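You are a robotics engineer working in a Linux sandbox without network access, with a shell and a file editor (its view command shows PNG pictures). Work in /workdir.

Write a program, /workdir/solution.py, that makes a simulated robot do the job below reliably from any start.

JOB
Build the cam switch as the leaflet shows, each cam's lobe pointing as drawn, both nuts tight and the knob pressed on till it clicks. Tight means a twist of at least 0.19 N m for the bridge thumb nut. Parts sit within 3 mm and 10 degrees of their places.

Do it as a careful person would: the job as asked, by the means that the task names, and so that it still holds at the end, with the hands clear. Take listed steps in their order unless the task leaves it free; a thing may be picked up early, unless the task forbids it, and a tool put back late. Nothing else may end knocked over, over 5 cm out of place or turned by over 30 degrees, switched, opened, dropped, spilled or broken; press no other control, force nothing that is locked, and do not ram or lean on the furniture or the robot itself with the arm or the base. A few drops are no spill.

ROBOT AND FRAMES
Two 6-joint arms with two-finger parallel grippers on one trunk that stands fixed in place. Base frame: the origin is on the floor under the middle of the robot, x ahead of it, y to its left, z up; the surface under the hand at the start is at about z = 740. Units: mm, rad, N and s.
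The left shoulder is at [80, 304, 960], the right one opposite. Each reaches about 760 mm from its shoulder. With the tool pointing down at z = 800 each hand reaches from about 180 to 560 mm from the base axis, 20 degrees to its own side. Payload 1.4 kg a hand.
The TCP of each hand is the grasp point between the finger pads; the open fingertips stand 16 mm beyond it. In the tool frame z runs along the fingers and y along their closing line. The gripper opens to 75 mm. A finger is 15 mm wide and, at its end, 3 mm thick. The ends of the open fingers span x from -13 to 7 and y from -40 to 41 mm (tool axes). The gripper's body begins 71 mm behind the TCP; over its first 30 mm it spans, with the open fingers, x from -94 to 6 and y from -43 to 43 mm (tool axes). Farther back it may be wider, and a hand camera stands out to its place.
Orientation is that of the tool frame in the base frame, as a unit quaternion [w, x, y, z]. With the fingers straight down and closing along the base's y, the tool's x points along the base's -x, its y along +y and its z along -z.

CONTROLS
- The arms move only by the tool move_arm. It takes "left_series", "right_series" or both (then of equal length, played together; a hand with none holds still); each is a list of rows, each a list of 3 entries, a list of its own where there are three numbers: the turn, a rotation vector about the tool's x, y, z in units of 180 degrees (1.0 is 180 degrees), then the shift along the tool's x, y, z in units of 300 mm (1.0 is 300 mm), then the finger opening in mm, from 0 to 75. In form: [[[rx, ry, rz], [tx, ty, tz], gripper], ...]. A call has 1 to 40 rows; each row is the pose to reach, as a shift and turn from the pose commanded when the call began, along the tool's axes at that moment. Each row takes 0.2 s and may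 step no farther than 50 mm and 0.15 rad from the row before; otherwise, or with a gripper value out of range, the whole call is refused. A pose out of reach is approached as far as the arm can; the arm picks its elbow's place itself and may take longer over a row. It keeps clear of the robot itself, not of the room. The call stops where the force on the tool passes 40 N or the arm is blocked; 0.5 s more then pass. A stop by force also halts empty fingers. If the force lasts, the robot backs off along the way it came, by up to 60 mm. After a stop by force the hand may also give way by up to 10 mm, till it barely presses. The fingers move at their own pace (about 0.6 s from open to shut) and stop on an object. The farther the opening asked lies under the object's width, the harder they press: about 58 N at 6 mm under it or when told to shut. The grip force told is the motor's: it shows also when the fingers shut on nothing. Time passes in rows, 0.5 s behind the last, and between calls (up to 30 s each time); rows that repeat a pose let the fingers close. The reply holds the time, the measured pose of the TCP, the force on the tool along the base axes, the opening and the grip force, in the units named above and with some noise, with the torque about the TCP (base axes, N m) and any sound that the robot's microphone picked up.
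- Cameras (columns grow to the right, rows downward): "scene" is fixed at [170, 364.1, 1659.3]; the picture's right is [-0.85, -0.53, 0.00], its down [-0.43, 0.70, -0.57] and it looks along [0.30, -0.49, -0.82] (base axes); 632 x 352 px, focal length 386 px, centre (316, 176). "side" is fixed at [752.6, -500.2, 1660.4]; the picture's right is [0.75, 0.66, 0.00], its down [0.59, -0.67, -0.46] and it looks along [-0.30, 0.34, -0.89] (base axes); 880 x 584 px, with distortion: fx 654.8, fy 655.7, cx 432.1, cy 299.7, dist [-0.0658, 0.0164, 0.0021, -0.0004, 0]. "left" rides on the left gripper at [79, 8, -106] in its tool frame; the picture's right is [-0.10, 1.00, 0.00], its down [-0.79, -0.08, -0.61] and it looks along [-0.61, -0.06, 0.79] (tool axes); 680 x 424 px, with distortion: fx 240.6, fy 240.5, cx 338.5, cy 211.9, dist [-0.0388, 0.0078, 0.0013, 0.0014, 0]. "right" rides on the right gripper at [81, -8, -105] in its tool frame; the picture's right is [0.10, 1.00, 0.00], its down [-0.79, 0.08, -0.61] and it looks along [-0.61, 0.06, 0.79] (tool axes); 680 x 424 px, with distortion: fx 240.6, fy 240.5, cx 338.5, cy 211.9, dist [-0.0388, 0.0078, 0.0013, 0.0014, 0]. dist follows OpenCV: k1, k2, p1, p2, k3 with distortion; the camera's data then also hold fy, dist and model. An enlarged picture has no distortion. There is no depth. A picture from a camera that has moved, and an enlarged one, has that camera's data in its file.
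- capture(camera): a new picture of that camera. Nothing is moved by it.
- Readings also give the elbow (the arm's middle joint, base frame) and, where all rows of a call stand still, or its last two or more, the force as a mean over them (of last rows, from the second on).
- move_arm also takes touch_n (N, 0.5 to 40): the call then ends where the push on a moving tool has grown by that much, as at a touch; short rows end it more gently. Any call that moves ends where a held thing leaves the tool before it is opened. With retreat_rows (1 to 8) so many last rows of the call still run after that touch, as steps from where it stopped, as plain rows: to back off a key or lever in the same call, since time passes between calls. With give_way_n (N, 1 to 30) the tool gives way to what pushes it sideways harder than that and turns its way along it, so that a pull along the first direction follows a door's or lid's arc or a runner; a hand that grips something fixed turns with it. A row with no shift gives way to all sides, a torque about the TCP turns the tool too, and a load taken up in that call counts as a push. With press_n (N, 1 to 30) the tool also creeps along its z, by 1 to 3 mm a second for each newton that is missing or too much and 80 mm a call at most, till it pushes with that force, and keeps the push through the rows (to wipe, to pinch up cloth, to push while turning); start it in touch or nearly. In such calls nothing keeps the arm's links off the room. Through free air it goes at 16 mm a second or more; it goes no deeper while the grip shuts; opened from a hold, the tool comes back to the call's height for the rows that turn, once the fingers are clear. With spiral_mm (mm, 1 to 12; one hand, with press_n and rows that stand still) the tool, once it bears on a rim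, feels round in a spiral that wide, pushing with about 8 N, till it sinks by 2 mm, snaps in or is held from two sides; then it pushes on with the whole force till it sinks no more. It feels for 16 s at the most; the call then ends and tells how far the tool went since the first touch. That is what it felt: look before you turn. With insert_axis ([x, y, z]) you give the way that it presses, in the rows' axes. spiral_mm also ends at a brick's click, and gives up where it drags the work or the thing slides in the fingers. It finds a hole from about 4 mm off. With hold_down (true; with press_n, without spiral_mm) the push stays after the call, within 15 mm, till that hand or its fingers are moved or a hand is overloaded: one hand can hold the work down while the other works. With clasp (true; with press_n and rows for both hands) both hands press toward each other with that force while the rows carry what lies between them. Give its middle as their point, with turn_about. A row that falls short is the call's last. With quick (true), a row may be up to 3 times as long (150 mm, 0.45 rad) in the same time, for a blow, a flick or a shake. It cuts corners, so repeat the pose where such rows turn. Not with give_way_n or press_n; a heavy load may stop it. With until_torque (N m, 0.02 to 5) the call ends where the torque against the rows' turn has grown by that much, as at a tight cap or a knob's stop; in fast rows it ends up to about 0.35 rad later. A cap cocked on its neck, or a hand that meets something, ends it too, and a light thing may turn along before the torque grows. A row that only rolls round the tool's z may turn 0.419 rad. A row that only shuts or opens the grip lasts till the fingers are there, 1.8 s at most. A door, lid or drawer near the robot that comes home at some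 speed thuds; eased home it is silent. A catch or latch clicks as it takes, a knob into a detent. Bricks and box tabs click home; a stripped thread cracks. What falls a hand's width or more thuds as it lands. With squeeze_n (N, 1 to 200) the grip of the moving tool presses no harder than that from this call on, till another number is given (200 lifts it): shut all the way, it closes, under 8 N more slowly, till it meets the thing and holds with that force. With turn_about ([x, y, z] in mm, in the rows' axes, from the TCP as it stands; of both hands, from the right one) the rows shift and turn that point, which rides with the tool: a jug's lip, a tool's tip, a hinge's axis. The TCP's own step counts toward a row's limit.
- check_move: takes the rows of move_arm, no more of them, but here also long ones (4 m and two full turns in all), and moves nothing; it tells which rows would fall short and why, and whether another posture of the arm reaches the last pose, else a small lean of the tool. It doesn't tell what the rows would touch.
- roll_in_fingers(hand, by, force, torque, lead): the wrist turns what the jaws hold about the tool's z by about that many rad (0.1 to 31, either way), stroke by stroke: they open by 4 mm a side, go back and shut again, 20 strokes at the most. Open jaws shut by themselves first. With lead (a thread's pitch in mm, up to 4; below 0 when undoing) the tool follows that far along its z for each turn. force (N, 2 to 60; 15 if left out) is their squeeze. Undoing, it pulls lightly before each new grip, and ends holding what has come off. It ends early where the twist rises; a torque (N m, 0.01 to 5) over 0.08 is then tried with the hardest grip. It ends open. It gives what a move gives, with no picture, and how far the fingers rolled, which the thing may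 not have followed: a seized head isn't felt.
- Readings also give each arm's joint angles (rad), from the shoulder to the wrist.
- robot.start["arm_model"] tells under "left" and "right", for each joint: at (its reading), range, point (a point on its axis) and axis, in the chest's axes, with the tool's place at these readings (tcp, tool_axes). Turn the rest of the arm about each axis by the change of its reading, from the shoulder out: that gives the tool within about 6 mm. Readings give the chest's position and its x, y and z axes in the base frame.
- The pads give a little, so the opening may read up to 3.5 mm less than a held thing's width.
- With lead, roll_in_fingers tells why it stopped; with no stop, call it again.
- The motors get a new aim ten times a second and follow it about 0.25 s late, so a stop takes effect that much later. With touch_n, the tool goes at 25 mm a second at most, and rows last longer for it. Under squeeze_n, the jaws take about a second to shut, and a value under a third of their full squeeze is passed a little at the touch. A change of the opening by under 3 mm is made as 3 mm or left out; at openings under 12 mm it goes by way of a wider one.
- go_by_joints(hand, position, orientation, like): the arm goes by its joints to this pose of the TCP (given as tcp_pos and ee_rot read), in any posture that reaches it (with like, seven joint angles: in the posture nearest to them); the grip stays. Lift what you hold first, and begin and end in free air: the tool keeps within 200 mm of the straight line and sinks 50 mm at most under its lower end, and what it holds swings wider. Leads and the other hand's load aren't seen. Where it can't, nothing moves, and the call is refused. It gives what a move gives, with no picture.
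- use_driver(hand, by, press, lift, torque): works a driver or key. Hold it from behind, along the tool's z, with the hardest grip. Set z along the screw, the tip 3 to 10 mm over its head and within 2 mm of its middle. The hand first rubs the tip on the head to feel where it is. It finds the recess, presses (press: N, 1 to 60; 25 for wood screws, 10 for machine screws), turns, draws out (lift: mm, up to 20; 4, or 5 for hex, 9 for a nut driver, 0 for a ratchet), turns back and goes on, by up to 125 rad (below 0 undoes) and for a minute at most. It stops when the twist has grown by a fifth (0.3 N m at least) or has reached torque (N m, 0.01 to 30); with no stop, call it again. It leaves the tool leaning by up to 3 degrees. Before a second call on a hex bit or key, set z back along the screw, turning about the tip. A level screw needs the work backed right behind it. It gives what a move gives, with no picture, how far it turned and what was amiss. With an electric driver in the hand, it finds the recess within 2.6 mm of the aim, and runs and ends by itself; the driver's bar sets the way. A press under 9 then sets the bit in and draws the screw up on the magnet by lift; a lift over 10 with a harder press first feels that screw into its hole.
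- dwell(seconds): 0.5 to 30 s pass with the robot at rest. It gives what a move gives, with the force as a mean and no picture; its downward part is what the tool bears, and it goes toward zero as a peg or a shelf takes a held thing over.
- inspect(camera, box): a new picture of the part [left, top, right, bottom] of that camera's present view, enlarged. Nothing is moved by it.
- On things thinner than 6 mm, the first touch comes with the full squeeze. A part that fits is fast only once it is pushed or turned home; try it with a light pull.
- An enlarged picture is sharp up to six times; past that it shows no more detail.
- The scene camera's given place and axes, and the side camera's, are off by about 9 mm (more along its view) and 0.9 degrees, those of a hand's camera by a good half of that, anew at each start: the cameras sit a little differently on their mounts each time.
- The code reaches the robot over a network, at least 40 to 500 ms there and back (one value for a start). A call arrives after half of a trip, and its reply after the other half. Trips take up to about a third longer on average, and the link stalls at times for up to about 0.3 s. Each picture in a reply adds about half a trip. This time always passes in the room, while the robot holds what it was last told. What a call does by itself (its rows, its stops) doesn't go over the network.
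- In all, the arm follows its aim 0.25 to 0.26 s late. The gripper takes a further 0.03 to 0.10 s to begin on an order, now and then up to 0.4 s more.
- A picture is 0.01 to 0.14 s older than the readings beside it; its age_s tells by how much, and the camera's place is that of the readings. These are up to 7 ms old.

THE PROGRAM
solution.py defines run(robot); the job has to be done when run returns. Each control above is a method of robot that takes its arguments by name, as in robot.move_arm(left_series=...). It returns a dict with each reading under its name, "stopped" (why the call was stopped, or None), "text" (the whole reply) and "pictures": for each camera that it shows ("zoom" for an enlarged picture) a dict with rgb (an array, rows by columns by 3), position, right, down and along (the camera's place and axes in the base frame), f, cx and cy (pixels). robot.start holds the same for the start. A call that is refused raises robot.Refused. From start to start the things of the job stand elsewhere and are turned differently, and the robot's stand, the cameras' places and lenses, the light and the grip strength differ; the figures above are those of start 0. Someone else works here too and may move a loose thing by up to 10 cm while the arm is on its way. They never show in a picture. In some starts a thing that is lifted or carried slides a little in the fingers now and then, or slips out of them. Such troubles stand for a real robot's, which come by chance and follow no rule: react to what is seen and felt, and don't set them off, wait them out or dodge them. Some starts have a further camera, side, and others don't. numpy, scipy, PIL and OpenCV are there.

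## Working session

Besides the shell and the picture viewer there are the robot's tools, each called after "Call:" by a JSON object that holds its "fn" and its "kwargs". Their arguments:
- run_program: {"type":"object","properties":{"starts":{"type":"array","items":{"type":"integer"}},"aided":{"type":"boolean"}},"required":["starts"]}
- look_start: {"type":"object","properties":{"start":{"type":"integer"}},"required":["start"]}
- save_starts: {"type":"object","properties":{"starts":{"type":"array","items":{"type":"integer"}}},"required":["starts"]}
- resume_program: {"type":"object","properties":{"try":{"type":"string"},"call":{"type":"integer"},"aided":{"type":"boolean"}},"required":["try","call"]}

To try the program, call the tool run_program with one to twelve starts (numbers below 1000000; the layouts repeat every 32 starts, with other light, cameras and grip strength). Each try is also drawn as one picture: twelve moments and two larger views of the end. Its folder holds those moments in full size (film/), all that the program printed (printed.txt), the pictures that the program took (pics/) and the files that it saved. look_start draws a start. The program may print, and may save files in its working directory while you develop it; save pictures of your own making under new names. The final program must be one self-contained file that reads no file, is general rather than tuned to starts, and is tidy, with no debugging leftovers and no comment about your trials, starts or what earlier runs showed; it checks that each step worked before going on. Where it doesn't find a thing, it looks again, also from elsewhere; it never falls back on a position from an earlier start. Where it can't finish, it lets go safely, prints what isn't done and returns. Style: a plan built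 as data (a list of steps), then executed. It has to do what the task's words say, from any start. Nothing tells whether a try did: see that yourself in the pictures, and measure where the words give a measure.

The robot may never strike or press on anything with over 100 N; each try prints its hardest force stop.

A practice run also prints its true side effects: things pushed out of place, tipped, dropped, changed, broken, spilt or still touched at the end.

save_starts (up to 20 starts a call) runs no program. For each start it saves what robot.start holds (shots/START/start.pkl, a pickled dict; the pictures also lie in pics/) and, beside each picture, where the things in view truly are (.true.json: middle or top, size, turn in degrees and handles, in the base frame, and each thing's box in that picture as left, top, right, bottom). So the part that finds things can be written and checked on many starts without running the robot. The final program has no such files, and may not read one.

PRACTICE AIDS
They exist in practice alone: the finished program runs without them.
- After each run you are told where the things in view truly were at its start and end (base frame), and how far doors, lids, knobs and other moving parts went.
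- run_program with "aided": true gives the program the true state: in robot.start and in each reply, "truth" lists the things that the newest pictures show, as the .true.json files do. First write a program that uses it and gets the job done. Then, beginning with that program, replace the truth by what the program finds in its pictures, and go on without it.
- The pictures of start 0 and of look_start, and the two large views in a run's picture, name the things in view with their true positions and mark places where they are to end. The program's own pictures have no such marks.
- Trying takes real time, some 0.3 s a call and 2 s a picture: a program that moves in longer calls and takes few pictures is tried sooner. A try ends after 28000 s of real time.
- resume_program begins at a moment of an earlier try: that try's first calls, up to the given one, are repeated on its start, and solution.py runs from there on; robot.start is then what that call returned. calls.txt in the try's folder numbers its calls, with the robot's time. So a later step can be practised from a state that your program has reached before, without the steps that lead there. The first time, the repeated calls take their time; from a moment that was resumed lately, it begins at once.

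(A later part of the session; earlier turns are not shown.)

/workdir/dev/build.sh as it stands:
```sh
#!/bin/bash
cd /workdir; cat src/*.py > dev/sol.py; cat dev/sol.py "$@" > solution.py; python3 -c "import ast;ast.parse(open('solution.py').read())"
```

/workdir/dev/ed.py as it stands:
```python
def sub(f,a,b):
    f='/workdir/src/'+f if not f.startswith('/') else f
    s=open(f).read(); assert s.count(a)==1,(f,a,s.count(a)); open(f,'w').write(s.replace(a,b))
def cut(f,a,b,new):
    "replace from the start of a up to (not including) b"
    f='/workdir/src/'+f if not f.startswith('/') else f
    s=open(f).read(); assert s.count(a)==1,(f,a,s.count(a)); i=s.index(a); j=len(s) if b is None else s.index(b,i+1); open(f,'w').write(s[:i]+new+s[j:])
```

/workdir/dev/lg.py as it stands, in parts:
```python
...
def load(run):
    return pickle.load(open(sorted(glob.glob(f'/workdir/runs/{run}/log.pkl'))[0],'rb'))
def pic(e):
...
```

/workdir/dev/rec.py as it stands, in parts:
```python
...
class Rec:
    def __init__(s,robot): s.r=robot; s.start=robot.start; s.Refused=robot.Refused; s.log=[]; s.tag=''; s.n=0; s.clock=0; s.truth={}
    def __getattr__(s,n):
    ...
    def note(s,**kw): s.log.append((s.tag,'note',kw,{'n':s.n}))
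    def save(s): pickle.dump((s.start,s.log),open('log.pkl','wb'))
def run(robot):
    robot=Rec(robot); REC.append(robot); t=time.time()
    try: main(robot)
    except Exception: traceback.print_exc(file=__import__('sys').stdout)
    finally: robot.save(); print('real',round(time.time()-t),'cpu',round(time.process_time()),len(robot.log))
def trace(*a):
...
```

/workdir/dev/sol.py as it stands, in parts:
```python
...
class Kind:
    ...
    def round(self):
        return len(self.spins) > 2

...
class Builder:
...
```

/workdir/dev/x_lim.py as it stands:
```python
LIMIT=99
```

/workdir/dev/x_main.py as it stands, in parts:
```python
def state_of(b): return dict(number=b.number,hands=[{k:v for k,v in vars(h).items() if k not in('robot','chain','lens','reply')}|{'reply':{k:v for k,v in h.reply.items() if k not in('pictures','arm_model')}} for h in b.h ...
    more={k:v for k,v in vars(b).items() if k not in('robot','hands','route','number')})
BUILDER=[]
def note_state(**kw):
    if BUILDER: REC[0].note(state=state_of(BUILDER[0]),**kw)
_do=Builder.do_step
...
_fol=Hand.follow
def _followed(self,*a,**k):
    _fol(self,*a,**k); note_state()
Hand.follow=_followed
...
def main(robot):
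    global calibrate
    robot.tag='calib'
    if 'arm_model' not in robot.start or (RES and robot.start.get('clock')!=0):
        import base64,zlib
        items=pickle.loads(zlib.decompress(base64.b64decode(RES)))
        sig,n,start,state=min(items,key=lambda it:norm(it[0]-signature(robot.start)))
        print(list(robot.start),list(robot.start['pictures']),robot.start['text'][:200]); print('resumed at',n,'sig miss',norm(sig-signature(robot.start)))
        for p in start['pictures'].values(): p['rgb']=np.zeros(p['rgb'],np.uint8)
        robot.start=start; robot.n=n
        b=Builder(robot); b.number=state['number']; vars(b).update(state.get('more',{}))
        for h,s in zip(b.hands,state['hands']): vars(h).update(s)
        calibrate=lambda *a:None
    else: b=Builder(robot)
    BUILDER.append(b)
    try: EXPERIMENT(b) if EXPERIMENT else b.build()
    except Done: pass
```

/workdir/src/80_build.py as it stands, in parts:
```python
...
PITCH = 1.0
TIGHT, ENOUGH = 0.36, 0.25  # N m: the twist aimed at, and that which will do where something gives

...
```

```bash
cd /workdir/dev; python3 - <<'EOF'
from ed import *
sub('/workdir/dev/x_main.py',"more={k:v for k,v in vars(b).items() if k not in('robot','hands','route','number')})","more={k:v for k,v in vars(b).items() if k not in('robot','hands','route','number','placer')},placer=b.placer and b.hands.index(b.placer))")
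sub('/workdir/dev/x_main.py',"        calibrate=lambda *a:None\n","        calibrate=lambda *a:None\n        if state.get('placer') is not None: b.placer=b.hands[state['placer']]\n        KEEP.append((b.rest,b.last_seen,b.placer) if state.get('midstep') else None)\n")
sub('/workdir/dev/x_main.py',"    _fol(self,*a,**k); note_state()","    _fol(self,*a,**k); note_state(midstep=True)\nKEEP=[]\n_att=Builder.attempt\ndef _attempt(self,a):\n    if KEEP and (k:=KEEP.pop()): self.rest,self.last_seen,self.placer=k\n    return _att(self,a)\nBuilder.attempt=_attempt")
sub('/workdir/dev/x_main.py',"REC[0].note(state=state_of(BUILDER[0]),**kw)","REC[0].note(state=state_of(BUILDER[0])|kw,**kw)")
sub('/workdir/dev/x_main.py',"print(list(robot.start),list(robot.start['pictures']),robot.start['text'][:200]); ","")
EOF
grep -v lineup ../runs/028_start0/trace.txt | cut -c1-170 | awk '/stroke/{printf "%s ", $4"/"$5; next} {print}'
```

```text
[499 0] === step 13 thumb nut
[503 833] spot thumb nut [433.6  254.87 753.  ] 0.72 True
[503 833] fetch thumb nut left [1.15 3.29] [435.88 257.05 736.14] 0.72 35.37 41.0
[505 840] again 0.8 [-3.23 -1.69 -0.43] [ 0.22 -0.45  6.37]
[507 843] again 0.77 [-0.11 -0.59 -0.48] [-0.05 -0.13 -4.41]
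[510 846] again 0.76 [-0.04  0.37  0.22] [ 0.03 -0.08  5.16]
[512 848] again 0.77 [ 0.35  0.74 -0.12] [0.02 0.05 1.27]
[513 850] sunk 9.52 [-0.19 -0.57  0.62]
[514 852] closed 23.5 57.9
[516 854]  grip 0.74 23.5 [ 0.26 -0.39  0.09] [ 0.01  0.03 -0.03]
[516 854] route 13 left 0.95 6.0 2.53
[519 859]  base 0.68 [-1.46 -0.78 -0.03] [ 0.17  0.01 -0.16]
[519 859]  grip 0.78 23.5 [ 0.7   0.35 -0.32] [ 0.09 -0.04  0.11]
[519 859] gap 34.55 [1.13 6.2 ] [ 2.83 -1.52  0.57] 0.43
[522 863]  base 0.67 [-0.94  0.24  0.54] [ 0.03 -0.05  0.01]
[522 863]  grip 0.76 23.5 [-0.45 -0.22  0.24] [-0.04 -0.12  0.2 ]
[522 863] gap 8.95 [-0.24  2.93] [ 0.83 -0.44  0.1 ] 0.48
[527 868]  base 0.68 [ 0.63  0.38 -0.18] [ 0.02 -0.01  0.05]
[527 868]  grip 0.76 23.2 [ 0.12  0.01 -0.04] [-0.08 -0.04  0.03]
[527 868] gap 8.7 [ 1.07 -0.34] [-0.21 -0.89  0.14] 0.51
[531 871]  base 0.67 [0.36 0.33 0.22] [ 0.04 -0.05  0.03]
[531 871]  grip 0.75 23.2 [-0.05 -0.02  0.02] [-0.    0.02 -0.01]
[531 871] gap 8.67 [ 0.73 -0.01] [ 0.04 -0.71 -0.19] 0.48
[535 875]  base 0.67 [-0.37  0.12 -0.26] [-0.05  0.06  0.01]
[535 875]  grip 0.75 23.2 [ 0.02  0.04 -0.03] [ 0.02  0.05 -0.02]
[535 875] gap 8.39 [0.5  1.04] [ 0.3  -0.56 -0.07] 0.42
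[538 879]  base 0.65 [-0.03  0.6   0.41] [-0.06  0.1   0.21]
[538 879]  grip 0.77 23.2 [ 0.29  0.24 -0.03] [ 0.48 -0.03 -0.25]
[538 879] entered [ 0.55  0.19 -6.24] [-0.04 -0.16 -0.33]
[542 884]  base 0.66 [ 0.53 -0.63 -0.18] [ 0.   -0.06 -0.06]
[542 884] SEAT 13 0.73 [0.11 0.04 6.39] [ 0.09  0.31 -0.  ]
[546 894]  base 0.8 [-0.64 -0.54  1.46] [-0.08  0.18  0.02]
24.2/0.01 23.9/0.02 23.2/0.01 23.7/0.01 24.2/0.01 [569 974]  base 0.74 [-0.44  0.91 -0.15] [-0.25 -0.21  0.27]
[569 974] SEAT 13 0.7 [-0.21 -0.46  4.24] [ 0.39  0.01 -0.  ]
23.2/0.0 23.2/0.01 24.2/0.01 23.9/0.01 23.2/0.0 [591 1051]  base 0.73 [0.26 0.17 0.07] [-0.06 -0.01 -0.01]
[591 1051] SEAT 13 0.74 [-0.28 -0.63  2.58] [ 0.34  0.07 -0.  ]
23.9/0.0 23.9/0.03 23.2/0.02 23.7/0.0 24.2/0.0 [613 1127]  base 0.74 [-0.59  0.52 -0.07] [-0.01  0.02  0.12]
[613 1127] SEAT 13 0.73 [ 0.08 -0.41  1.28] [ 0.59 -0.13  0.  ]
23.2/0.0 23.7/0.05 24.2/0.0 23.7/0.02 23.7/0.05 [640 1220] tighten [0.29 0.36 0.27 0.13 0.12 0.45]
[644 1225]  base 0.74 [ 0.28 -1.54  0.1 ] [ 0.34  0.16 -0.38]
[644 1225] SEAT 13 0.77 [ 0.1  -0.04  0.4 ] [ 0.24 -0.31 -0.  ]
```

```bash
cd /workdir; sed -i 's/TIGHT, ENOUGH = 0.36, 0.25/TIGHT, ENOUGH = 0.33, 0.25/' src/80_build.py; dev/build.sh dev/rec.py dev/x_main.py dev/x_lim.py; ls runs | cut -c1-3 | uniq -c | tr '\n' ' '; free -m; df -h /workdir | tail -1; du -sh runs/018_start0 runs/018_start0/*; cat /sys/fs/cgroup/memory.max /sys/fs/cgroup/memory.peak 2>/dev/null
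```

```text
      1 003       1 004       4 005       1 006       1 007       1 008       1 009       1 010       1 011       3 012       3 013       3 014       2 015      12 016       3 017       5 018       1 019       1 020       1 021       1 022       1 023       1 024       1 025       1 026       1 027       1 028                total        used        free      shared  buff/cache   available
Mem:            3984         321        3715          13         143        3662
Swap:              0           0           0
/dev/vda        252G  3.5G   78G   5% /
96M	runs/018_start0
```

```bash
cd /workdir/dev; python3 - <<'EOF'
from ed import *
sub('/workdir/dev/rec.py',"    def save(s): pickle.dump((s.start,s.log),open('log.pkl','wb'))","    def save(s):\n        with open('log.pkl','ab') as f: pickle.dump((None if s.saved else s.start,s.log),f)\n        s.saved=True; s.log=[]")
sub('/workdir/dev/rec.py',"s.truth={}","s.saved=False")
sub('/workdir/dev/rec.py',"round(time.process_time()),len(robot.log))","round(time.process_time()),'MB',__import__('resource').getrusage(0).ru_maxrss//1024)")
sub('/workdir/dev/lg.py',"    return pickle.load(open(sorted(glob.glob(f'/workdir/runs/{run}/log.pkl'))[0],'rb'))","""    f=open(sorted(glob.glob(f'/workdir/runs/{run}/log.pkl'))[0],'rb'); st,L=pickle.load(f)
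    while True:
        try: L+=pickle.load(f)[1]
        except EOFError: return st,L""")
EOF
cd ..; dev/build.sh dev/rec.py dev/x_main.py dev/x_lim.py
```

```text
(no output)
```

Call:
{"fn": "run_program", "kwargs": {"starts": [32,33,34,35,36,37,38,39,40,41]}}

```text
start 32: the program ran to its end; ended at 325 s after 191 calls; force stops 0; side effects: none; picture: runs/029_start32/film.png
truly, at the start (base frame, mm): cam switch base middle [502.0, -123.0, 789.0], turned -94.0 degrees; fibre barrier middle [550.0, 183.0, 757.0], turned -90.0 degrees; lever switch middle [665.0, 189.0, 745.0], turned 38.0 degrees; red cam middle [474.0, -305.0, 756.0], turned -25.0 degrees; fibre barrier middle [550.0, 131.0, 757.0], turned -90.0 degrees; lever switch middle [665.0, 110.0, 745.0], turned -117.0 degrees; yellow cam middle [460.0, -427.0, 756.0], turned 31.0 degrees; fibre barrier middle [550.0, 79.0, 757.0], turned -90.0 degrees; lever switch middle [424.0, 190.0, 747.0], turned 0.0 degrees; blue cam middle [563.0, -442.0, 752.0], turned -124.0 degrees; fibre barrier middle [550.0, 27.0, 757.0], turned -90.0 degrees; lever switch middle [480.0, 29.0, 753.0], turned -90.0 degrees; white cam middle [541.0, -273.0, 756.0], turned 0.0 degrees; switch bridge middle [603.0, -335.0, 752.0], turned -90.0 degrees; bridge thumb nut middle [437.0, 256.0, 747.0], turned -125.0 degrees; bridge thumb nut middle [603.0, 58.0, 755.0], turned 118.0 degrees
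truly, at the end (base frame, mm): cam switch base middle [502.0, -123.0, 789.0], turned -94.0 degrees; fibre barrier middle [349.0, -176.0, 742.0], turned -53.0 degrees; lever switch middle [665.0, 189.0, 745.0], turned 38.0 degrees; red cam middle [474.0, -305.0, 756.0], turned -25.0 degrees; fibre barrier middle [550.0, 131.0, 757.0], turned -90.0 degrees; lever switch middle [665.0, 110.0, 745.0], turned -117.0 degrees; yellow cam middle [460.0, -427.0, 756.0], turned 31.0 degrees; fibre barrier middle [550.0, 79.0, 757.0], turned -90.0 degrees; lever switch middle [424.0, 190.0, 747.0], turned 0.0 degrees; blue cam middle [563.0, -442.0, 752.0], turned -124.0 degrees; fibre barrier middle [550.0, 27.0, 757.0], turned -90.0 degrees; lever switch middle [480.0, 29.0, 753.0], turned -90.0 degrees; white cam middle [541.0, -273.0, 756.0], turned 0.0 degrees; switch bridge middle [603.0, -335.0, 752.0], turned -90.0 degrees; bridge thumb nut middle [437.0, 256.0, 747.0], turned -125.0 degrees; bridge thumb nut middle [603.0, 58.0, 755.0], turned 118.0 degrees
Trying again: the barrier has slid in the fingers.
Trying again: the barrier has slid in the fingers.
Trying again: the barrier has slid in the fingers.
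Trying again: the barrier has slid in the fingers.
Trying again: the barrier has slid in the fingers.
Trying again: the barrier has slid in the fingers.
Trying again: the barrier has slid in the fingers.
Trying again: the barrier has slid in the fingers.
Trying again: the barrier has slid in the fingers.
Trying again: the barrier has slid in the fingers.
Trying again: the barrier has slid in the fingers.
Trying again: the barrier has slid in the fingers.
Trying again: the barrier has slid in the fingers.
Trying again: the barrier has slid in the fingers.
Trying again: the barrier has slid in the fingers.
Trying again: the barrier has slid in the fingers.
Stopped: the barrier could not be fitted. Not done: barrier, switch, red cam, barrier, switch, yellow cam, barrier, switch, blue cam, barrier, switch, white cam, bridge, thumb nut, thumb nut, knob
real 575 cpu 29 MB 161

start 33: the program ran to its end; ended at 713 s after 431 calls; force stops 0; side effects: cs switch1 is still touched; picture: runs/029_start33/film.png
truly, at the start (base frame, mm): cam switch base middle [502.0, 37.0, 789.0], turned -55.0 degrees; fibre barrier middle [550.0, 333.0, 757.0], turned -90.0 degrees; lever switch middle [605.0, 326.0, 753.0], turned -173.0 degrees; red cam middle [474.0, -138.0, 756.0], turned 69.0 degrees; fibre barrier middle [550.0, 281.0, 757.0], turned -90.0 degrees; lever switch middle [647.0, 388.0, 745.0], turned -29.0 degrees; yellow cam middle [484.0, -226.0, 756.0], turned 119.0 degrees; fibre barrier middle [550.0, 229.0, 757.0], turned -90.0 degrees; lever switch middle [645.0, 193.0, 750.0], turned 132.0 degrees; blue cam middle [537.0, -310.0, 748.0], turned 146.0 degrees; fibre barrier middle [550.0, 177.0, 757.0], turned -90.0 degrees; lever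 switch middle [467.0, 202.0, 753.0], turned 160.0 degrees; white cam middle [541.0, -123.0, 756.0], turned 0.0 degrees; switch bridge middle [606.0, -195.0, 752.0], turned -176.0 degrees; bridge thumb nut middle [482.0, 386.0, 747.0], turned 71.0 degrees; bridge thumb nut middle [594.0, 190.0, 755.0], turned 174.0 degrees
truly, at the end (base frame, mm): cam switch base middle [497.0, 25.0, 789.0], turned -68.0 degrees; fibre barrier middle [550.0, 333.0, 757.0], turned -90.0 degrees; lever switch middle [490.0, 42.0, 766.0], turned -68.0 degrees; red cam middle [504.0, 14.0, 764.0], turned 22.0 degrees; fibre barrier middle [550.0, 281.0, 757.0], turned -90.0 degrees; lever switch middle [333.0, 11.0, 851.0], turned 6.0 degrees; yellow cam middle [484.0, -226.0, 756.0], turned 119.0 degrees; fibre barrier middle [490.0, 41.0, 774.0], turned -68.0 degrees; lever switch middle [645.0, 193.0, 750.0], turned 132.0 degrees; blue cam middle [537.0, -310.0, 748.0], turned 146.0 degrees; fibre barrier middle [491.0, 41.0, 758.0], turned -68.0 degrees; lever switch middle [255.0, 175.0, 745.0], turned -116.0 degrees; white cam middle [540.0, -123.0, 756.0], turned 0.0 degrees; switch bridge middle [606.0, -195.0, 752.0], turned -176.0 degrees; bridge thumb nut middle [482.0, 386.0, 747.0], turned 71.0 degrees; bridge thumb nut middle [594.0, 190.0, 755.0], turned 174.0 degrees
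Trying again: the barrier has slid in the fingers.
Trying again: the switch is no longer where it was seen.
Trying again: the left arm was stopped on its way.
Trying again: the base is not where it was.
Trying again: the switch has slid in the fingers.
Trying again: the left arm was stopped on its way.
Trying again: the left arm was stopped on its way.
Trying again: the left arm was stopped on its way.
Trying again: the left arm was stopped on its way.
Trying again: the left arm was stopped on its way.
Trying again: the left arm was stopped on its way.
Trying again: the left arm was stopped on its way.
Trying again: the left arm was stopped on its way.
Trying again: the left arm was stopped on its way.
Trying again: the left arm was stopped on its way.
Trying again: the left arm was stopped on its way.
Trying again: the left arm was stopped on its way.
Trying again: the left arm was stopped on its way.
Trying again: the left arm was stopped on its way.
Trying again: the left arm was stopped on its way.
Trying again: the left arm was stopped on its way.
Trying again: the left arm was stopped on its way.
Trying again: the left arm was stopped on its way.
Trying again: the left arm was stopped on its way.
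Stopped: the switch could not be fitted. Not done: switch, yellow cam, barrier, switch, blue cam, barrier, switch, white cam, bridge, thumb nut, thumb nut, knob
Trying again: the left arm was stopped on its way.
Trying again: the left arm was stopped on its way.
Trying again: the left arm was stopped on its way.
real 1194 cpu 57 MB 160

start 34: the program ran to its end; ended at 639 s after 346 calls; force stops 0; side effects: none; picture: runs/029_start34/film.png
truly, at the start (base frame, mm): cam switch base middle [487.0, 66.0, 789.0], turned -107.0 degrees; fibre barrier middle [550.0, 383.0, 757.0], turned -90.0 degrees; lever switch middle [488.0, 390.0, 753.0], turned -36.0 degrees; red cam middle [477.0, -73.0, 756.0], turned 0.0 degrees; fibre barrier middle [550.0, 331.0, 757.0], turned -90.0 degrees; lever switch middle [494.0, 459.0, 745.0], turned -130.0 degrees; yellow cam middle [477.0, -277.0, 748.0], turned 118.0 degrees; fibre barrier middle [550.0, 279.0, 757.0], turned -90.0 degrees; lever switch middle [480.0, 280.0, 753.0], turned -90.0 degrees; blue cam middle [542.0, -169.0, 756.0], turned 153.0 degrees; fibre barrier middle [550.0, 227.0, 757.0], turned -90.0 degrees; lever switch middle [480.0, 228.0, 753.0], turned -90.0 degrees; white cam middle [553.0, -102.0, 756.0], turned 66.0 degrees; switch bridge middle [603.0, -135.0, 752.0], turned -90.0 degrees; bridge thumb nut middle [634.0, 347.0, 755.0], turned -3.0 degrees; bridge thumb nut middle [426.0, 321.0, 751.0], turned 110.0 degrees
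truly, at the end (base frame, mm): cam switch base middle [487.0, 66.0, 789.0], turned -107.0 degrees; fibre barrier middle [550.0, 383.0, 757.0], turned -90.0 degrees; lever switch middle [488.0, 390.0, 753.0], turned -36.0 degrees; red cam middle [477.0, -73.0, 756.0], turned 0.0 degrees; fibre barrier middle [345.0, 6.0, 742.0], turned -139.0 degrees; lever switch middle [494.0, 459.0, 745.0], turned -130.0 degrees; yellow cam middle [477.0, -277.0, 748.0], turned 118.0 degrees; fibre barrier middle [550.0, 279.0, 757.0], turned -90.0 degrees; lever switch middle [480.0, 280.0, 753.0], turned -90.0 degrees; blue cam middle [542.0, -169.0, 756.0], turned 153.0 degrees; fibre barrier middle [550.0, 227.0, 757.0], turned -90.0 degrees; lever switch middle [480.0, 228.0, 753.0], turned -90.0 degrees; white cam middle [553.0, -102.0, 756.0], turned 66.0 degrees; switch bridge middle [603.0, -135.0, 752.0], turned -90.0 degrees; bridge thumb nut middle [634.0, 347.0, 755.0], turned -3.0 degrees; bridge thumb nut middle [426.0, 321.0, 751.0], turned 110.0 degrees
Trying again: the barrier has slid in the fingers.
Trying again: the barrier has slid in the fingers.
Trying again: the barrier has slid in the fingers.
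Trying again: the barrier has slid in the fingers.
Trying again: the barrier has slid in the fingers.
Trying again: the barrier has slid in the fingers.
Trying again: the barrier has slid in the fingers.
Trying again: the barrier has slid in the fingers.
Trying again: the barrier has slid in the fingers.
Trying again: the barrier has slid in the fingers.
Trying again: the barrier has slid in the fingers.
Stopped: the barrier could not be fitted. Not done: barrier, switch, red cam, barrier, switch, yellow cam, barrier, switch, blue cam, barrier, switch, white cam, bridge, thumb nut, thumb nut, knob
real 1051 cpu 40 MB 161

start 35: the program ran to its end; ended at 1303 s after 716 calls; force stops 0; side effects: none; picture: runs/029_start35/film.png
truly, at the start (base frame, mm): cam switch base middle [542.0, 85.0, 789.0], turned -77.0 degrees; fibre barrier middle [550.0, 383.0, 757.0], turned -90.0 degrees; lever switch middle [623.0, 393.0, 753.0], turned 128.0 degrees; red cam middle [438.0, -101.0, 756.0], turned 148.0 degrees; fibre barrier middle [550.0, 331.0, 757.0], turned -90.0 degrees; lever switch middle [480.0, 332.0, 753.0], turned -90.0 degrees; yellow cam middle [543.0, -239.0, 753.0], turned -64.0 degrees; fibre barrier middle [550.0, 279.0, 757.0], turned -90.0 degrees; lever switch middle [627.0, 262.0, 753.0], turned 12.0 degrees; blue cam middle [478.0, -262.0, 748.0], turned -86.0 degrees; fibre barrier middle [550.0, 227.0, 757.0], turned -90.0 degrees; lever switch middle [429.0, 343.0, 751.0], turned 139.0 degrees; white cam middle [541.0, -73.0, 756.0], turned 0.0 degrees; switch bridge middle [625.0, -146.0, 752.0], turned 95.0 degrees; bridge thumb nut middle [601.0, 445.0, 747.0], turned 1.0 degrees; bridge thumb nut middle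 [644.0, 199.0, 749.0], turned 89.0 degrees
truly, at the end (base frame, mm): cam switch base middle [541.0, 85.0, 789.0], turned -77.0 degrees; fibre barrier middle [537.0, 102.0, 804.0], turned 103.0 degrees; lever switch middle [537.0, 103.0, 797.0], turned -78.0 degrees; red cam middle [548.0, 73.0, 764.0], turned 13.0 degrees; fibre barrier middle [538.0, 102.0, 789.0], turned 103.0 degrees; lever switch middle [537.0, 103.0, 781.0], turned -78.0 degrees; yellow cam middle [541.0, 72.0, 779.0], turned -169.0 degrees; fibre barrier middle [537.0, 101.0, 758.0], turned -78.0 degrees; lever switch middle [354.0, -171.0, 745.0], turned -55.0 degrees; blue cam middle [545.0, 69.0, 794.0], turned -77.0 degrees; fibre barrier middle [537.0, 102.0, 774.0], turned -77.0 degrees; lever switch middle [537.0, 103.0, 766.0], turned -78.0 degrees; white cam middle [541.0, -73.0, 756.0], turned 0.0 degrees; switch bridge middle [625.0, -146.0, 752.0], turned 95.0 degrees; bridge thumb nut middle [601.0, 445.0, 747.0], turned 1.0 degrees; bridge thumb nut middle [644.0, 199.0, 749.0], turned 89.0 degrees
Trying again: the switch has slid in the fingers.
Trying again: the switch has slid in the fingers.
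Trying again: the switch has slid in the fingers.
Trying again: the switch has slid in the fingers.
Trying again: the switch has slid in the fingers.
Trying again: the switch has slid in the fingers.
Trying again: the switch has slid in the fingers.
Trying again: the switch has slid in the fingers.
Trying again: the switch has slid in the fingers.
Trying again: the switch has slid in the fingers.
Trying again: the switch has slid in the fingers.
Trying again: the switch has slid in the fingers.
Trying again: the switch has slid in the fingers.
Stopped: the switch could not be fitted. Not done: switch, white cam, bridge, thumb nut, thumb nut, knob
real 2281 cpu 98 MB 173

start 36: the program ran to its end; ended at 1450 s after 904 calls; force stops 0; side effects: none; picture: runs/029_start36/film.png
truly, at the start (base frame, mm): cam switch base middle [531.0, -4.0, 789.0], turned -83.0 degrees; fibre barrier middle [550.0, 283.0, 757.0], turned -90.0 degrees; lever switch middle [570.0, 330.0, 745.0], turned -40.0 degrees; red cam middle [532.0, -197.0, 756.0], turned -94.0 degrees; fibre barrier middle [550.0, 231.0, 757.0], turned -90.0 degrees; lever switch middle [504.0, 343.0, 745.0], turned -161.0 degrees; yellow cam middle [443.0, -286.0, 756.0], turned -80.0 degrees; fibre barrier middle [550.0, 179.0, 757.0], turned -90.0 degrees; lever switch middle [424.0, 287.0, 747.0], turned -180.0 degrees; blue cam middle [612.0, -254.0, 756.0], turned 153.0 degrees; fibre barrier middle [550.0, 127.0, 757.0], turned -90.0 degrees; lever switch middle [598.0, 129.0, 753.0], turned -56.0 degrees; white cam middle [584.0, -195.0, 756.0], turned -66.0 degrees; switch bridge middle [481.0, -364.0, 744.0], turned -8.0 degrees; bridge thumb nut middle [480.0, 242.0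, 755.0], turned 92.0 degrees; bridge thumb nut middle [422.0, 231.0, 752.0], turned -96.0 degrees
truly, at the end (base frame, mm): cam switch base middle [531.0, -4.0, 789.0], turned -83.0 degrees; fibre barrier middle [550.0, 283.0, 757.0], turned -90.0 degrees; lever switch middle [529.0, 14.0, 781.0], turned -83.0 degrees; red cam middle [536.0, -16.0, 764.0], turned 5.0 degrees; fibre barrier middle [530.0, 13.0, 789.0], turned -83.0 degrees; lever switch middle [529.0, 15.0, 766.0], turned -83.0 degrees; yellow cam middle [530.0, -17.0, 779.0], turned -173.0 degrees; fibre barrier middle [529.0, 13.0, 774.0], turned -83.0 degrees; lever switch middle [355.0, 317.0, 745.0], turned 163.0 degrees; blue cam middle [612.0, -254.0, 756.0], turned 153.0 degrees; fibre barrier middle [529.0, 13.0, 758.0], turned -83.0 degrees; lever switch middle [338.0, -175.0, 745.0], turned 7.0 degrees; white cam middle [584.0, -195.0, 756.0], turned -66.0 degrees; switch bridge middle [481.0, -364.0, 744.0], turned -8.0 degrees; bridge thumb nut middle [480.0, 242.0, 755.0], turned 92.0 degrees; bridge thumb nut middle [422.0, 231.0, 752.0], turned -96.0 degrees
Trying again: the switch is no longer where it was seen.
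Trying again: the switch has slid in the fingers.
Trying again: the switch has slid in the fingers.
Trying again: the switch has slid in the fingers.
Trying again: the switch has slid in the fingers.
Trying again: the switch has slid in the fingers.
Trying again: the switch has slid in the fingers.
Trying again: the switch has slid in the fingers.
Stopped: the switch could not be fitted. Not done: switch, blue cam, barrier, switch, white cam, bridge, thumb nut, thumb nut, knob
real 2559 cpu 93 MB 175

start 37: the program ran to its end; ended at 2217 s after 1497 calls; force stops 0; side effects: none; picture: runs/029_start37/film.png
truly, at the start (base frame, mm): cam switch base middle [535.0, 92.0, 789.0], turned -117.0 degrees; fibre barrier middle [550.0, 383.0, 757.0], turned -90.0 degrees; lever switch middle [516.0, 441.0, 745.0], turned 157.0 degrees; red cam middle [477.0, -73.0, 756.0], turned 0.0 degrees; fibre barrier middle [550.0, 331.0, 757.0], turned -90.0 degrees; lever switch middle [439.0, 316.0, 753.0], turned -167.0 degrees; yellow cam middle [584.0, -290.0, 748.0], turned 9.0 degrees; fibre barrier middle [550.0, 279.0, 757.0], turned -90.0 degrees; lever switch middle [502.0, 274.0, 753.0], turned -84.0 degrees; blue cam middle [443.0, -185.0, 756.0], turned -167.0 degrees; fibre barrier middle [550.0, 227.0, 757.0], turned -90.0 degrees; lever switch middle [480.0, 228.0, 753.0], turned -90.0 degrees; white cam middle [533.0, -115.0, 756.0], turned 22.0 degrees; switch bridge middle [603.0, -135.0, 752.0], turned -90.0 degrees; bridge thumb nut middle [663.0, 308.0, 747.0], turned 70.0 degrees; bridge thumb nut middle [609.0, 265.0, 755.0], turned -90.0 degrees
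truly, at the end (base frame, mm): cam switch base middle [548.0, 101.0, 789.0], turned -138.0 degrees; fibre barrier middle [561.0, 112.0, 804.0], turned 42.0 degrees; lever switch middle [562.0, 113.0, 812.0], turned -138.0 degrees; red cam middle [541.0, 90.0, 764.0], turned -51.0 degrees; fibre barrier middle [561.0, 112.0, 789.0], turned -138.0 degrees; lever switch middle [562.0, 113.0, 766.0], turned -140.0 degrees; yellow cam middle [536.0, 95.0, 779.0], turned 130.0 degrees; fibre barrier middle [561.0, 112.0, 774.0], turned 42.0 degrees; lever switch middle [562.0, 113.0, 797.0], turned -138.0 degrees; blue cam middle [536.0, 89.0, 794.0], turned -138.0 degrees; fibre barrier middle [561.0, 112.0, 758.0], turned -138.0 degrees; lever switch middle [562.0, 113.0, 781.0], turned -137.0 degrees; white cam middle [536.0, 95.0, 810.0], turned 132.0 degrees; switch bridge middle [548.0, 101.0, 823.0], turned -138.0 degrees; bridge thumb nut middle [507.0, 63.0, 834.0], turned -37.0 degrees; bridge thumb nut middle [590.0, 138.0, 834.0], turned -105.0 degrees
Trying again: the base is not where it was.
Trying again: the white cam is no longer where it was seen.
Trying again: the bridge does not go over its posts.
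Trying again: the bridge does not go over its posts.
Trying again: the bridge does not go over its posts.
Trying again: the bridge does not go over its posts.
Trying again: the nut does not run down its stud.
Trying again: the nut does not run down its stud.
real 5683 cpu 188 MB 271

start 38: the program ran to its end; ended at 853 s after 521 calls; force stops 0; side effects: none; picture: runs/029_start38/film.png
truly, at the start (base frame, mm): cam switch base middle [526.0, -85.0, 789.0], turned -68.0 degrees; fibre barrier middle [550.0, 233.0, 757.0], turned -90.0 degrees; lever switch middle [453.0, 303.0, 745.0], turned 77.0 degrees; red cam middle [435.0, -228.0, 756.0], turned -107.0 degrees; fibre barrier middle [550.0, 181.0, 757.0], turned -90.0 degrees; lever switch middle [525.0, 288.0, 745.0], turned 25.0 degrees; yellow cam middle [436.0, -405.0, 748.0], turned 173.0 degrees; fibre barrier middle [550.0, 129.0, 757.0], turned -90.0 degrees; lever switch middle [467.0, 132.0, 753.0], turned -79.0 degrees; blue cam middle [565.0, -425.0, 748.0], turned 137.0 degrees; fibre barrier middle [550.0, 77.0, 757.0], turned -90.0 degrees; lever switch middle [480.0, 78.0, 753.0], turned -90.0 degrees; white cam middle [526.0, -267.0, 756.0], turned 154.0 degrees; switch bridge middle [603.0, -285.0, 752.0], turned -90.0 degrees; bridge thumb nut middle [608.0, 241.0, 755.0], turned 55.0 degrees; bridge thumb nut middle [630.0, 86.0, 755.0], turned -43.0 degrees
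truly, at the end (base frame, mm): cam switch base middle [526.0, -85.0, 789.0], turned -68.0 degrees; fibre barrier middle [550.0, 233.0, 757.0], turned -90.0 degrees; lever switch middle [519.0, -68.0, 766.0], turned -68.0 degrees; red cam middle [534.0, -97.0, 764.0], turned 22.0 degrees; fibre barrier middle [520.0, -70.0, 758.0], turned -68.0 degrees; lever switch middle [525.0, 288.0, 745.0], turned 25.0 degrees; yellow cam middle [436.0, -405.0, 748.0], turned 173.0 degrees; fibre barrier middle [520.0, -70.0, 774.0], turned -69.0 degrees; lever switch middle [467.0, 132.0, 753.0], turned -79.0 degrees; blue cam middle [565.0, -425.0, 748.0], turned 137.0 degrees; fibre barrier middle [550.0, 77.0, 757.0], turned -90.0 degrees; lever switch middle [480.0, 78.0, 753.0], turned -90.0 degrees; white cam middle [526.0, -267.0, 756.0], turned 154.0 degrees; switch bridge middle [603.0, -285.0, 752.0], turned -90.0 degrees; bridge thumb nut middle [608.0, 241.0, 755.0], turned 55.0 degrees; bridge thumb nut middle [630.0, 86.0, 755.0], turned -43.0 degrees
Trying again: the switch has slid in the fingers.
Trying again: the left arm was stopped on its way.
Trying again: the left arm was stopped on its way.
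Stopped: the barrier could not be fitted. Not done: barrier, switch, yellow cam, barrier, switch, blue cam, barrier, switch, white cam, bridge, thumb nut, thumb nut, knob
real 1390 cpu 53 MB 166

start 39: the program ran to its end; ended at 1073 s after 634 calls; force stops 0; side effects: none; picture: runs/029_start39/film.png
truly, at the start (base frame, mm): cam switch base middle [515.0, 79.0, 789.0], turned -55.0 degrees; fibre barrier middle [550.0, 383.0, 757.0], turned -90.0 degrees; lever switch middle [558.0, 451.0, 745.0], turned -32.0 degrees; red cam middle [424.0, -103.0, 752.0], turned 81.0 degrees; fibre barrier middle [550.0, 331.0, 757.0], turned -90.0 degrees; lever switch middle [642.0, 359.0, 750.0], turned 140.0 degrees; yellow cam middle [561.0, -166.0, 756.0], turned 126.0 degrees; fibre barrier middle [550.0, 279.0, 757.0], turned -90.0 degrees; lever switch middle [427.0, 379.0, 751.0], turned -134.0 degrees; blue cam middle [492.0, -183.0, 756.0], turned 171.0 degrees; fibre barrier middle [550.0, 227.0, 757.0], turned -90.0 degrees; lever switch middle [629.0, 225.0, 753.0], turned 167.0 degrees; white cam middle [511.0, -107.0, 756.0], turned -77.0 degrees; switch bridge middle [629.0, -175.0, 752.0], turned 84.0 degrees; bridge thumb nut middle [661.0, 439.0, 747.0], turned 98.0 degrees; bridge thumb nut middle [465.0, 278.0, 755.0], turned 114.0 degrees
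truly, at the end (base frame, mm): cam switch base middle [515.0, 79.0, 789.0], turned -55.0 degrees; fibre barrier middle [550.0, 383.0, 757.0], turned -90.0 degrees; lever switch middle [369.0, 1.0, 745.0], turned 2.0 degrees; red cam middle [525.0, 70.0, 764.0], turned 34.0 degrees; fibre barrier middle [505.0, 93.0, 774.0], turned -55.0 degrees; lever switch middle [642.0, 359.0, 750.0], turned 140.0 degrees; yellow cam middle [561.0, -166.0, 756.0], turned 126.0 degrees; fibre barrier middle [356.0, 171.0, 742.0], turned 0.0 degrees; lever switch middle [504.0, 94.0, 766.0], turned -55.0 degrees; blue cam middle [492.0, -183.0, 756.0], turned 171.0 degrees; fibre barrier middle [505.0, 93.0, 758.0], turned -55.0 degrees; lever switch middle [629.0, 225.0, 753.0], turned 167.0 degrees; white cam middle [511.0, -107.0, 756.0], turned -77.0 degrees; switch bridge middle [629.0, -175.0, 752.0], turned 84.0 degrees; bridge thumb nut middle [661.0, 439.0, 747.0], turned 98.0 degrees; bridge thumb nut middle [465.0, 278.0, 755.0], turned 114.0 degrees
Trying again: the barrier has slid in the fingers.
Stopped: the switch could not be fitted. Not done: switch, yellow cam, barrier, switch, blue cam, barrier, switch, white cam, bridge, thumb nut, thumb nut, knob
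real 1840 cpu 69 MB 164

start 40: the program ran to its end; ended at 1531 s after 917 calls; force stops 0; side effects: none; picture: runs/029_start40/film.png
truly, at the start (base frame, mm): cam switch base middle [517.0, 92.0, 789.0], turned -104.0 degrees; fibre barrier middle [550.0, 383.0, 757.0], turned -90.0 degrees; lever switch middle [459.0, 451.0, 745.0], turned 111.0 degrees; red cam middle [436.0, -94.0, 756.0], turned -135.0 degrees; fibre barrier middle [550.0, 331.0, 757.0], turned -90.0 degrees; lever switch middle [547.0, 459.0, 745.0], turned 46.0 degrees; yellow cam middle [524.0, -151.0, 756.0], turned -99.0 degrees; fibre barrier middle [550.0, 279.0, 757.0], turned -90.0 degrees; lever switch middle [458.0, 274.0, 753.0], turned 123.0 degrees; blue cam middle [483.0, -261.0, 748.0], turned -23.0 degrees; fibre barrier middle [550.0, 227.0, 757.0], turned -90.0 degrees; lever switch middle [480.0, 229.0, 753.0], turned -90.0 degrees; white cam middle [543.0, -79.0, 756.0], turned 128.0 degrees; switch bridge middle [594.0, -240.0, 750.0], turned -16.0 degrees; bridge thumb nut middle [645.0, 382.0, 749.0], turned -51.0 degrees; bridge thumb nut middle [649.0, 286.0, 752.0], turned -89.0 degrees
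truly, at the end (base frame, mm): cam switch base middle [512.0, 80.0, 789.0], turned -130.0 degrees; fibre barrier middle [523.0, 93.0, 774.0], turned -130.0 degrees; lever switch middle [524.0, 94.0, 766.0], turned -130.0 degrees; red cam middle [506.0, 67.0, 764.0], turned -41.0 degrees; fibre barrier middle [523.0, 93.0, 789.0], turned -130.0 degrees; lever switch middle [547.0, 459.0, 745.0], turned 46.0 degrees; yellow cam middle [501.0, 72.0, 779.0], turned 139.0 degrees; fibre barrier middle [341.0, 172.0, 742.0], turned -1.0 degrees; lever switch middle [524.0, 94.0, 781.0], turned -130.0 degrees; blue cam middle [310.0, 58.0, 748.0], turned -123.0 degrees; fibre barrier middle [523.0, 92.0, 758.0], turned -130.0 degrees; lever switch middle [524.0, 93.0, 797.0], turned -131.0 degrees; white cam middle [543.0, -79.0, 756.0], turned 128.0 degrees; switch bridge middle [594.0, -241.0, 750.0], turned -16.0 degrees; bridge thumb nut middle [645.0, 382.0, 749.0], turned -51.0 degrees; bridge thumb nut middle [649.0, 286.0, 752.0], turned -89.0 degrees
Trying again: the base is not where it was.
Trying again: the red cam has slid in the fingers.
Trying again: the base is not where it was.
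Trying again: the red cam has slid in the fingers.
Trying again: the base is not where it was.
Trying again: the base is not where it was.
Trying again: the blue cam is no longer where it was seen.
Trying again: a place is out of the left arm's reach.
Trying again: a place is out of the left arm's reach.
Trying again: a place is out of the left arm's reach.
Trying again: a place is out of the left arm's reach.
Trying again: a place is out of the left arm's reach.
Trying again: a place is out of the left arm's reach.
Trying again: a place is out of the left arm's reach.
Trying again: a place is out of the left arm's reach.
Trying again: a place is out of the left arm's reach.
Trying again: a place is out of the left arm's reach.
Trying again: a place is out of the left arm's reach.
Trying again: a place is out of the left arm's reach.
Trying again: a place is out of the left arm's reach.
Trying again: a place is out of the left arm's reach.
Trying again: a place is out of the left arm's reach.
Trying again: a place is out of the left arm's reach.
Trying again: a place is out of the left arm's reach.
Trying again: a place is out of the left arm's reach.
Stopped: the blue cam could not be fitted. Not done: blue cam, barrier, switch, white cam, bridge, thumb nut, thumb nut, knob
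real 2981 cpu 207 MB 165

start 41: the program ran to its end; ended at 1826 s after 983 calls; force stops 0; side effects: none; picture: runs/029_start41/film.png
truly, at the start (base frame, mm): cam switch base middle [490.0, -10.0, 789.0], turned -90.0 degrees; fibre barrier middle [550.0, 283.0, 757.0], turned -90.0 degrees; lever switch middle [632.0, 315.0, 750.0], turned 92.0 degrees; red cam middle [477.0, -173.0, 756.0], turned 0.0 degrees; fibre barrier middle [550.0, 231.0, 757.0], turned -90.0 degrees; lever switch middle [459.0, 319.0, 750.0], turned 148.0 degrees; yellow cam middle [597.0, -387.0, 748.0], turned -156.0 degrees; fibre barrier middle [550.0, 179.0, 757.0], turned -90.0 degrees; lever switch middle [428.0, 188.0, 751.0], turned -72.0 degrees; blue cam middle [483.0, -355.0, 748.0], turned -95.0 degrees; fibre barrier middle [550.0, 127.0, 757.0], turned -90.0 degrees; lever switch middle [480.0, 128.0, 753.0], turned -90.0 degrees; white cam middle [555.0, -188.0, 756.0], turned 38.0 degrees; switch bridge middle [633.0, -241.0, 752.0], turned -104.0 degrees; bridge thumb nut middle [574.0, 346.0, 747.0], turned -87.0 degrees; bridge thumb nut middle [479.0, 170.0, 755.0], turned 7.0 degrees
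truly, at the end (base frame, mm): cam switch base middle [500.0, -8.0, 789.0], turned -84.0 degrees; fibre barrier middle [499.0, 9.0, 804.0], turned 95.0 degrees; lever switch middle [498.0, 10.0, 812.0], turned -85.0 degrees; red cam middle [504.0, -21.0, 764.0], turned 6.0 degrees; fibre barrier middle [499.0, 9.0, 758.0], turned -84.0 degrees; lever switch middle [498.0, 10.0, 781.0], turned -85.0 degrees; yellow cam middle [498.0, -22.0, 779.0], turned -174.0 degrees; fibre barrier middle [499.0, 9.0, 789.0], turned -85.0 degrees; lever switch middle [498.0, 10.0, 766.0], turned -85.0 degrees; blue cam middle [501.0, -25.0, 794.0], turned -84.0 degrees; fibre barrier middle [498.0, 9.0, 774.0], turned -85.0 degrees; lever switch middle [498.0, 10.0, 797.0], turned -86.0 degrees; white cam middle [498.0, -22.0, 810.0], turned -174.0 degrees; switch bridge middle [499.0, -9.0, 823.0], turned -85.0 degrees; bridge thumb nut middle [505.0, -64.0, 834.0], turned -81.0 degrees; bridge thumb nut middle [494.0, 48.0, 834.0], turned -12.0 degrees
Trying again: the base is not where it was.
Trying again: the barrier has slid in the fingers.
Trying again: the base is not where it was.
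Trying again: a place is out of the left arm's reach.
Trying again: a place is out of the left arm's reach.
Trying again: a place is out of the left arm's reach.
Trying again: a place is out of the left arm's reach.
Trying again: a place is out of the left arm's reach.
Trying again: a place is out of the right arm's reach.
Trying again: a place is out of the right arm's reach.
Trying again: a place is out of the right arm's reach.
Trying again: a place is out of the right arm's reach.
Trying again: a place is out of the right arm's reach.
Trying again: a place is out of the right arm's reach.
Trying again: a place is out of the right arm's reach.
Trying again: a place is out of the right arm's reach.
Trying again: a place is out of the right arm's reach.
Trying again: a place is out of the right arm's reach.
real 4643 cpu 188 MB 271
```

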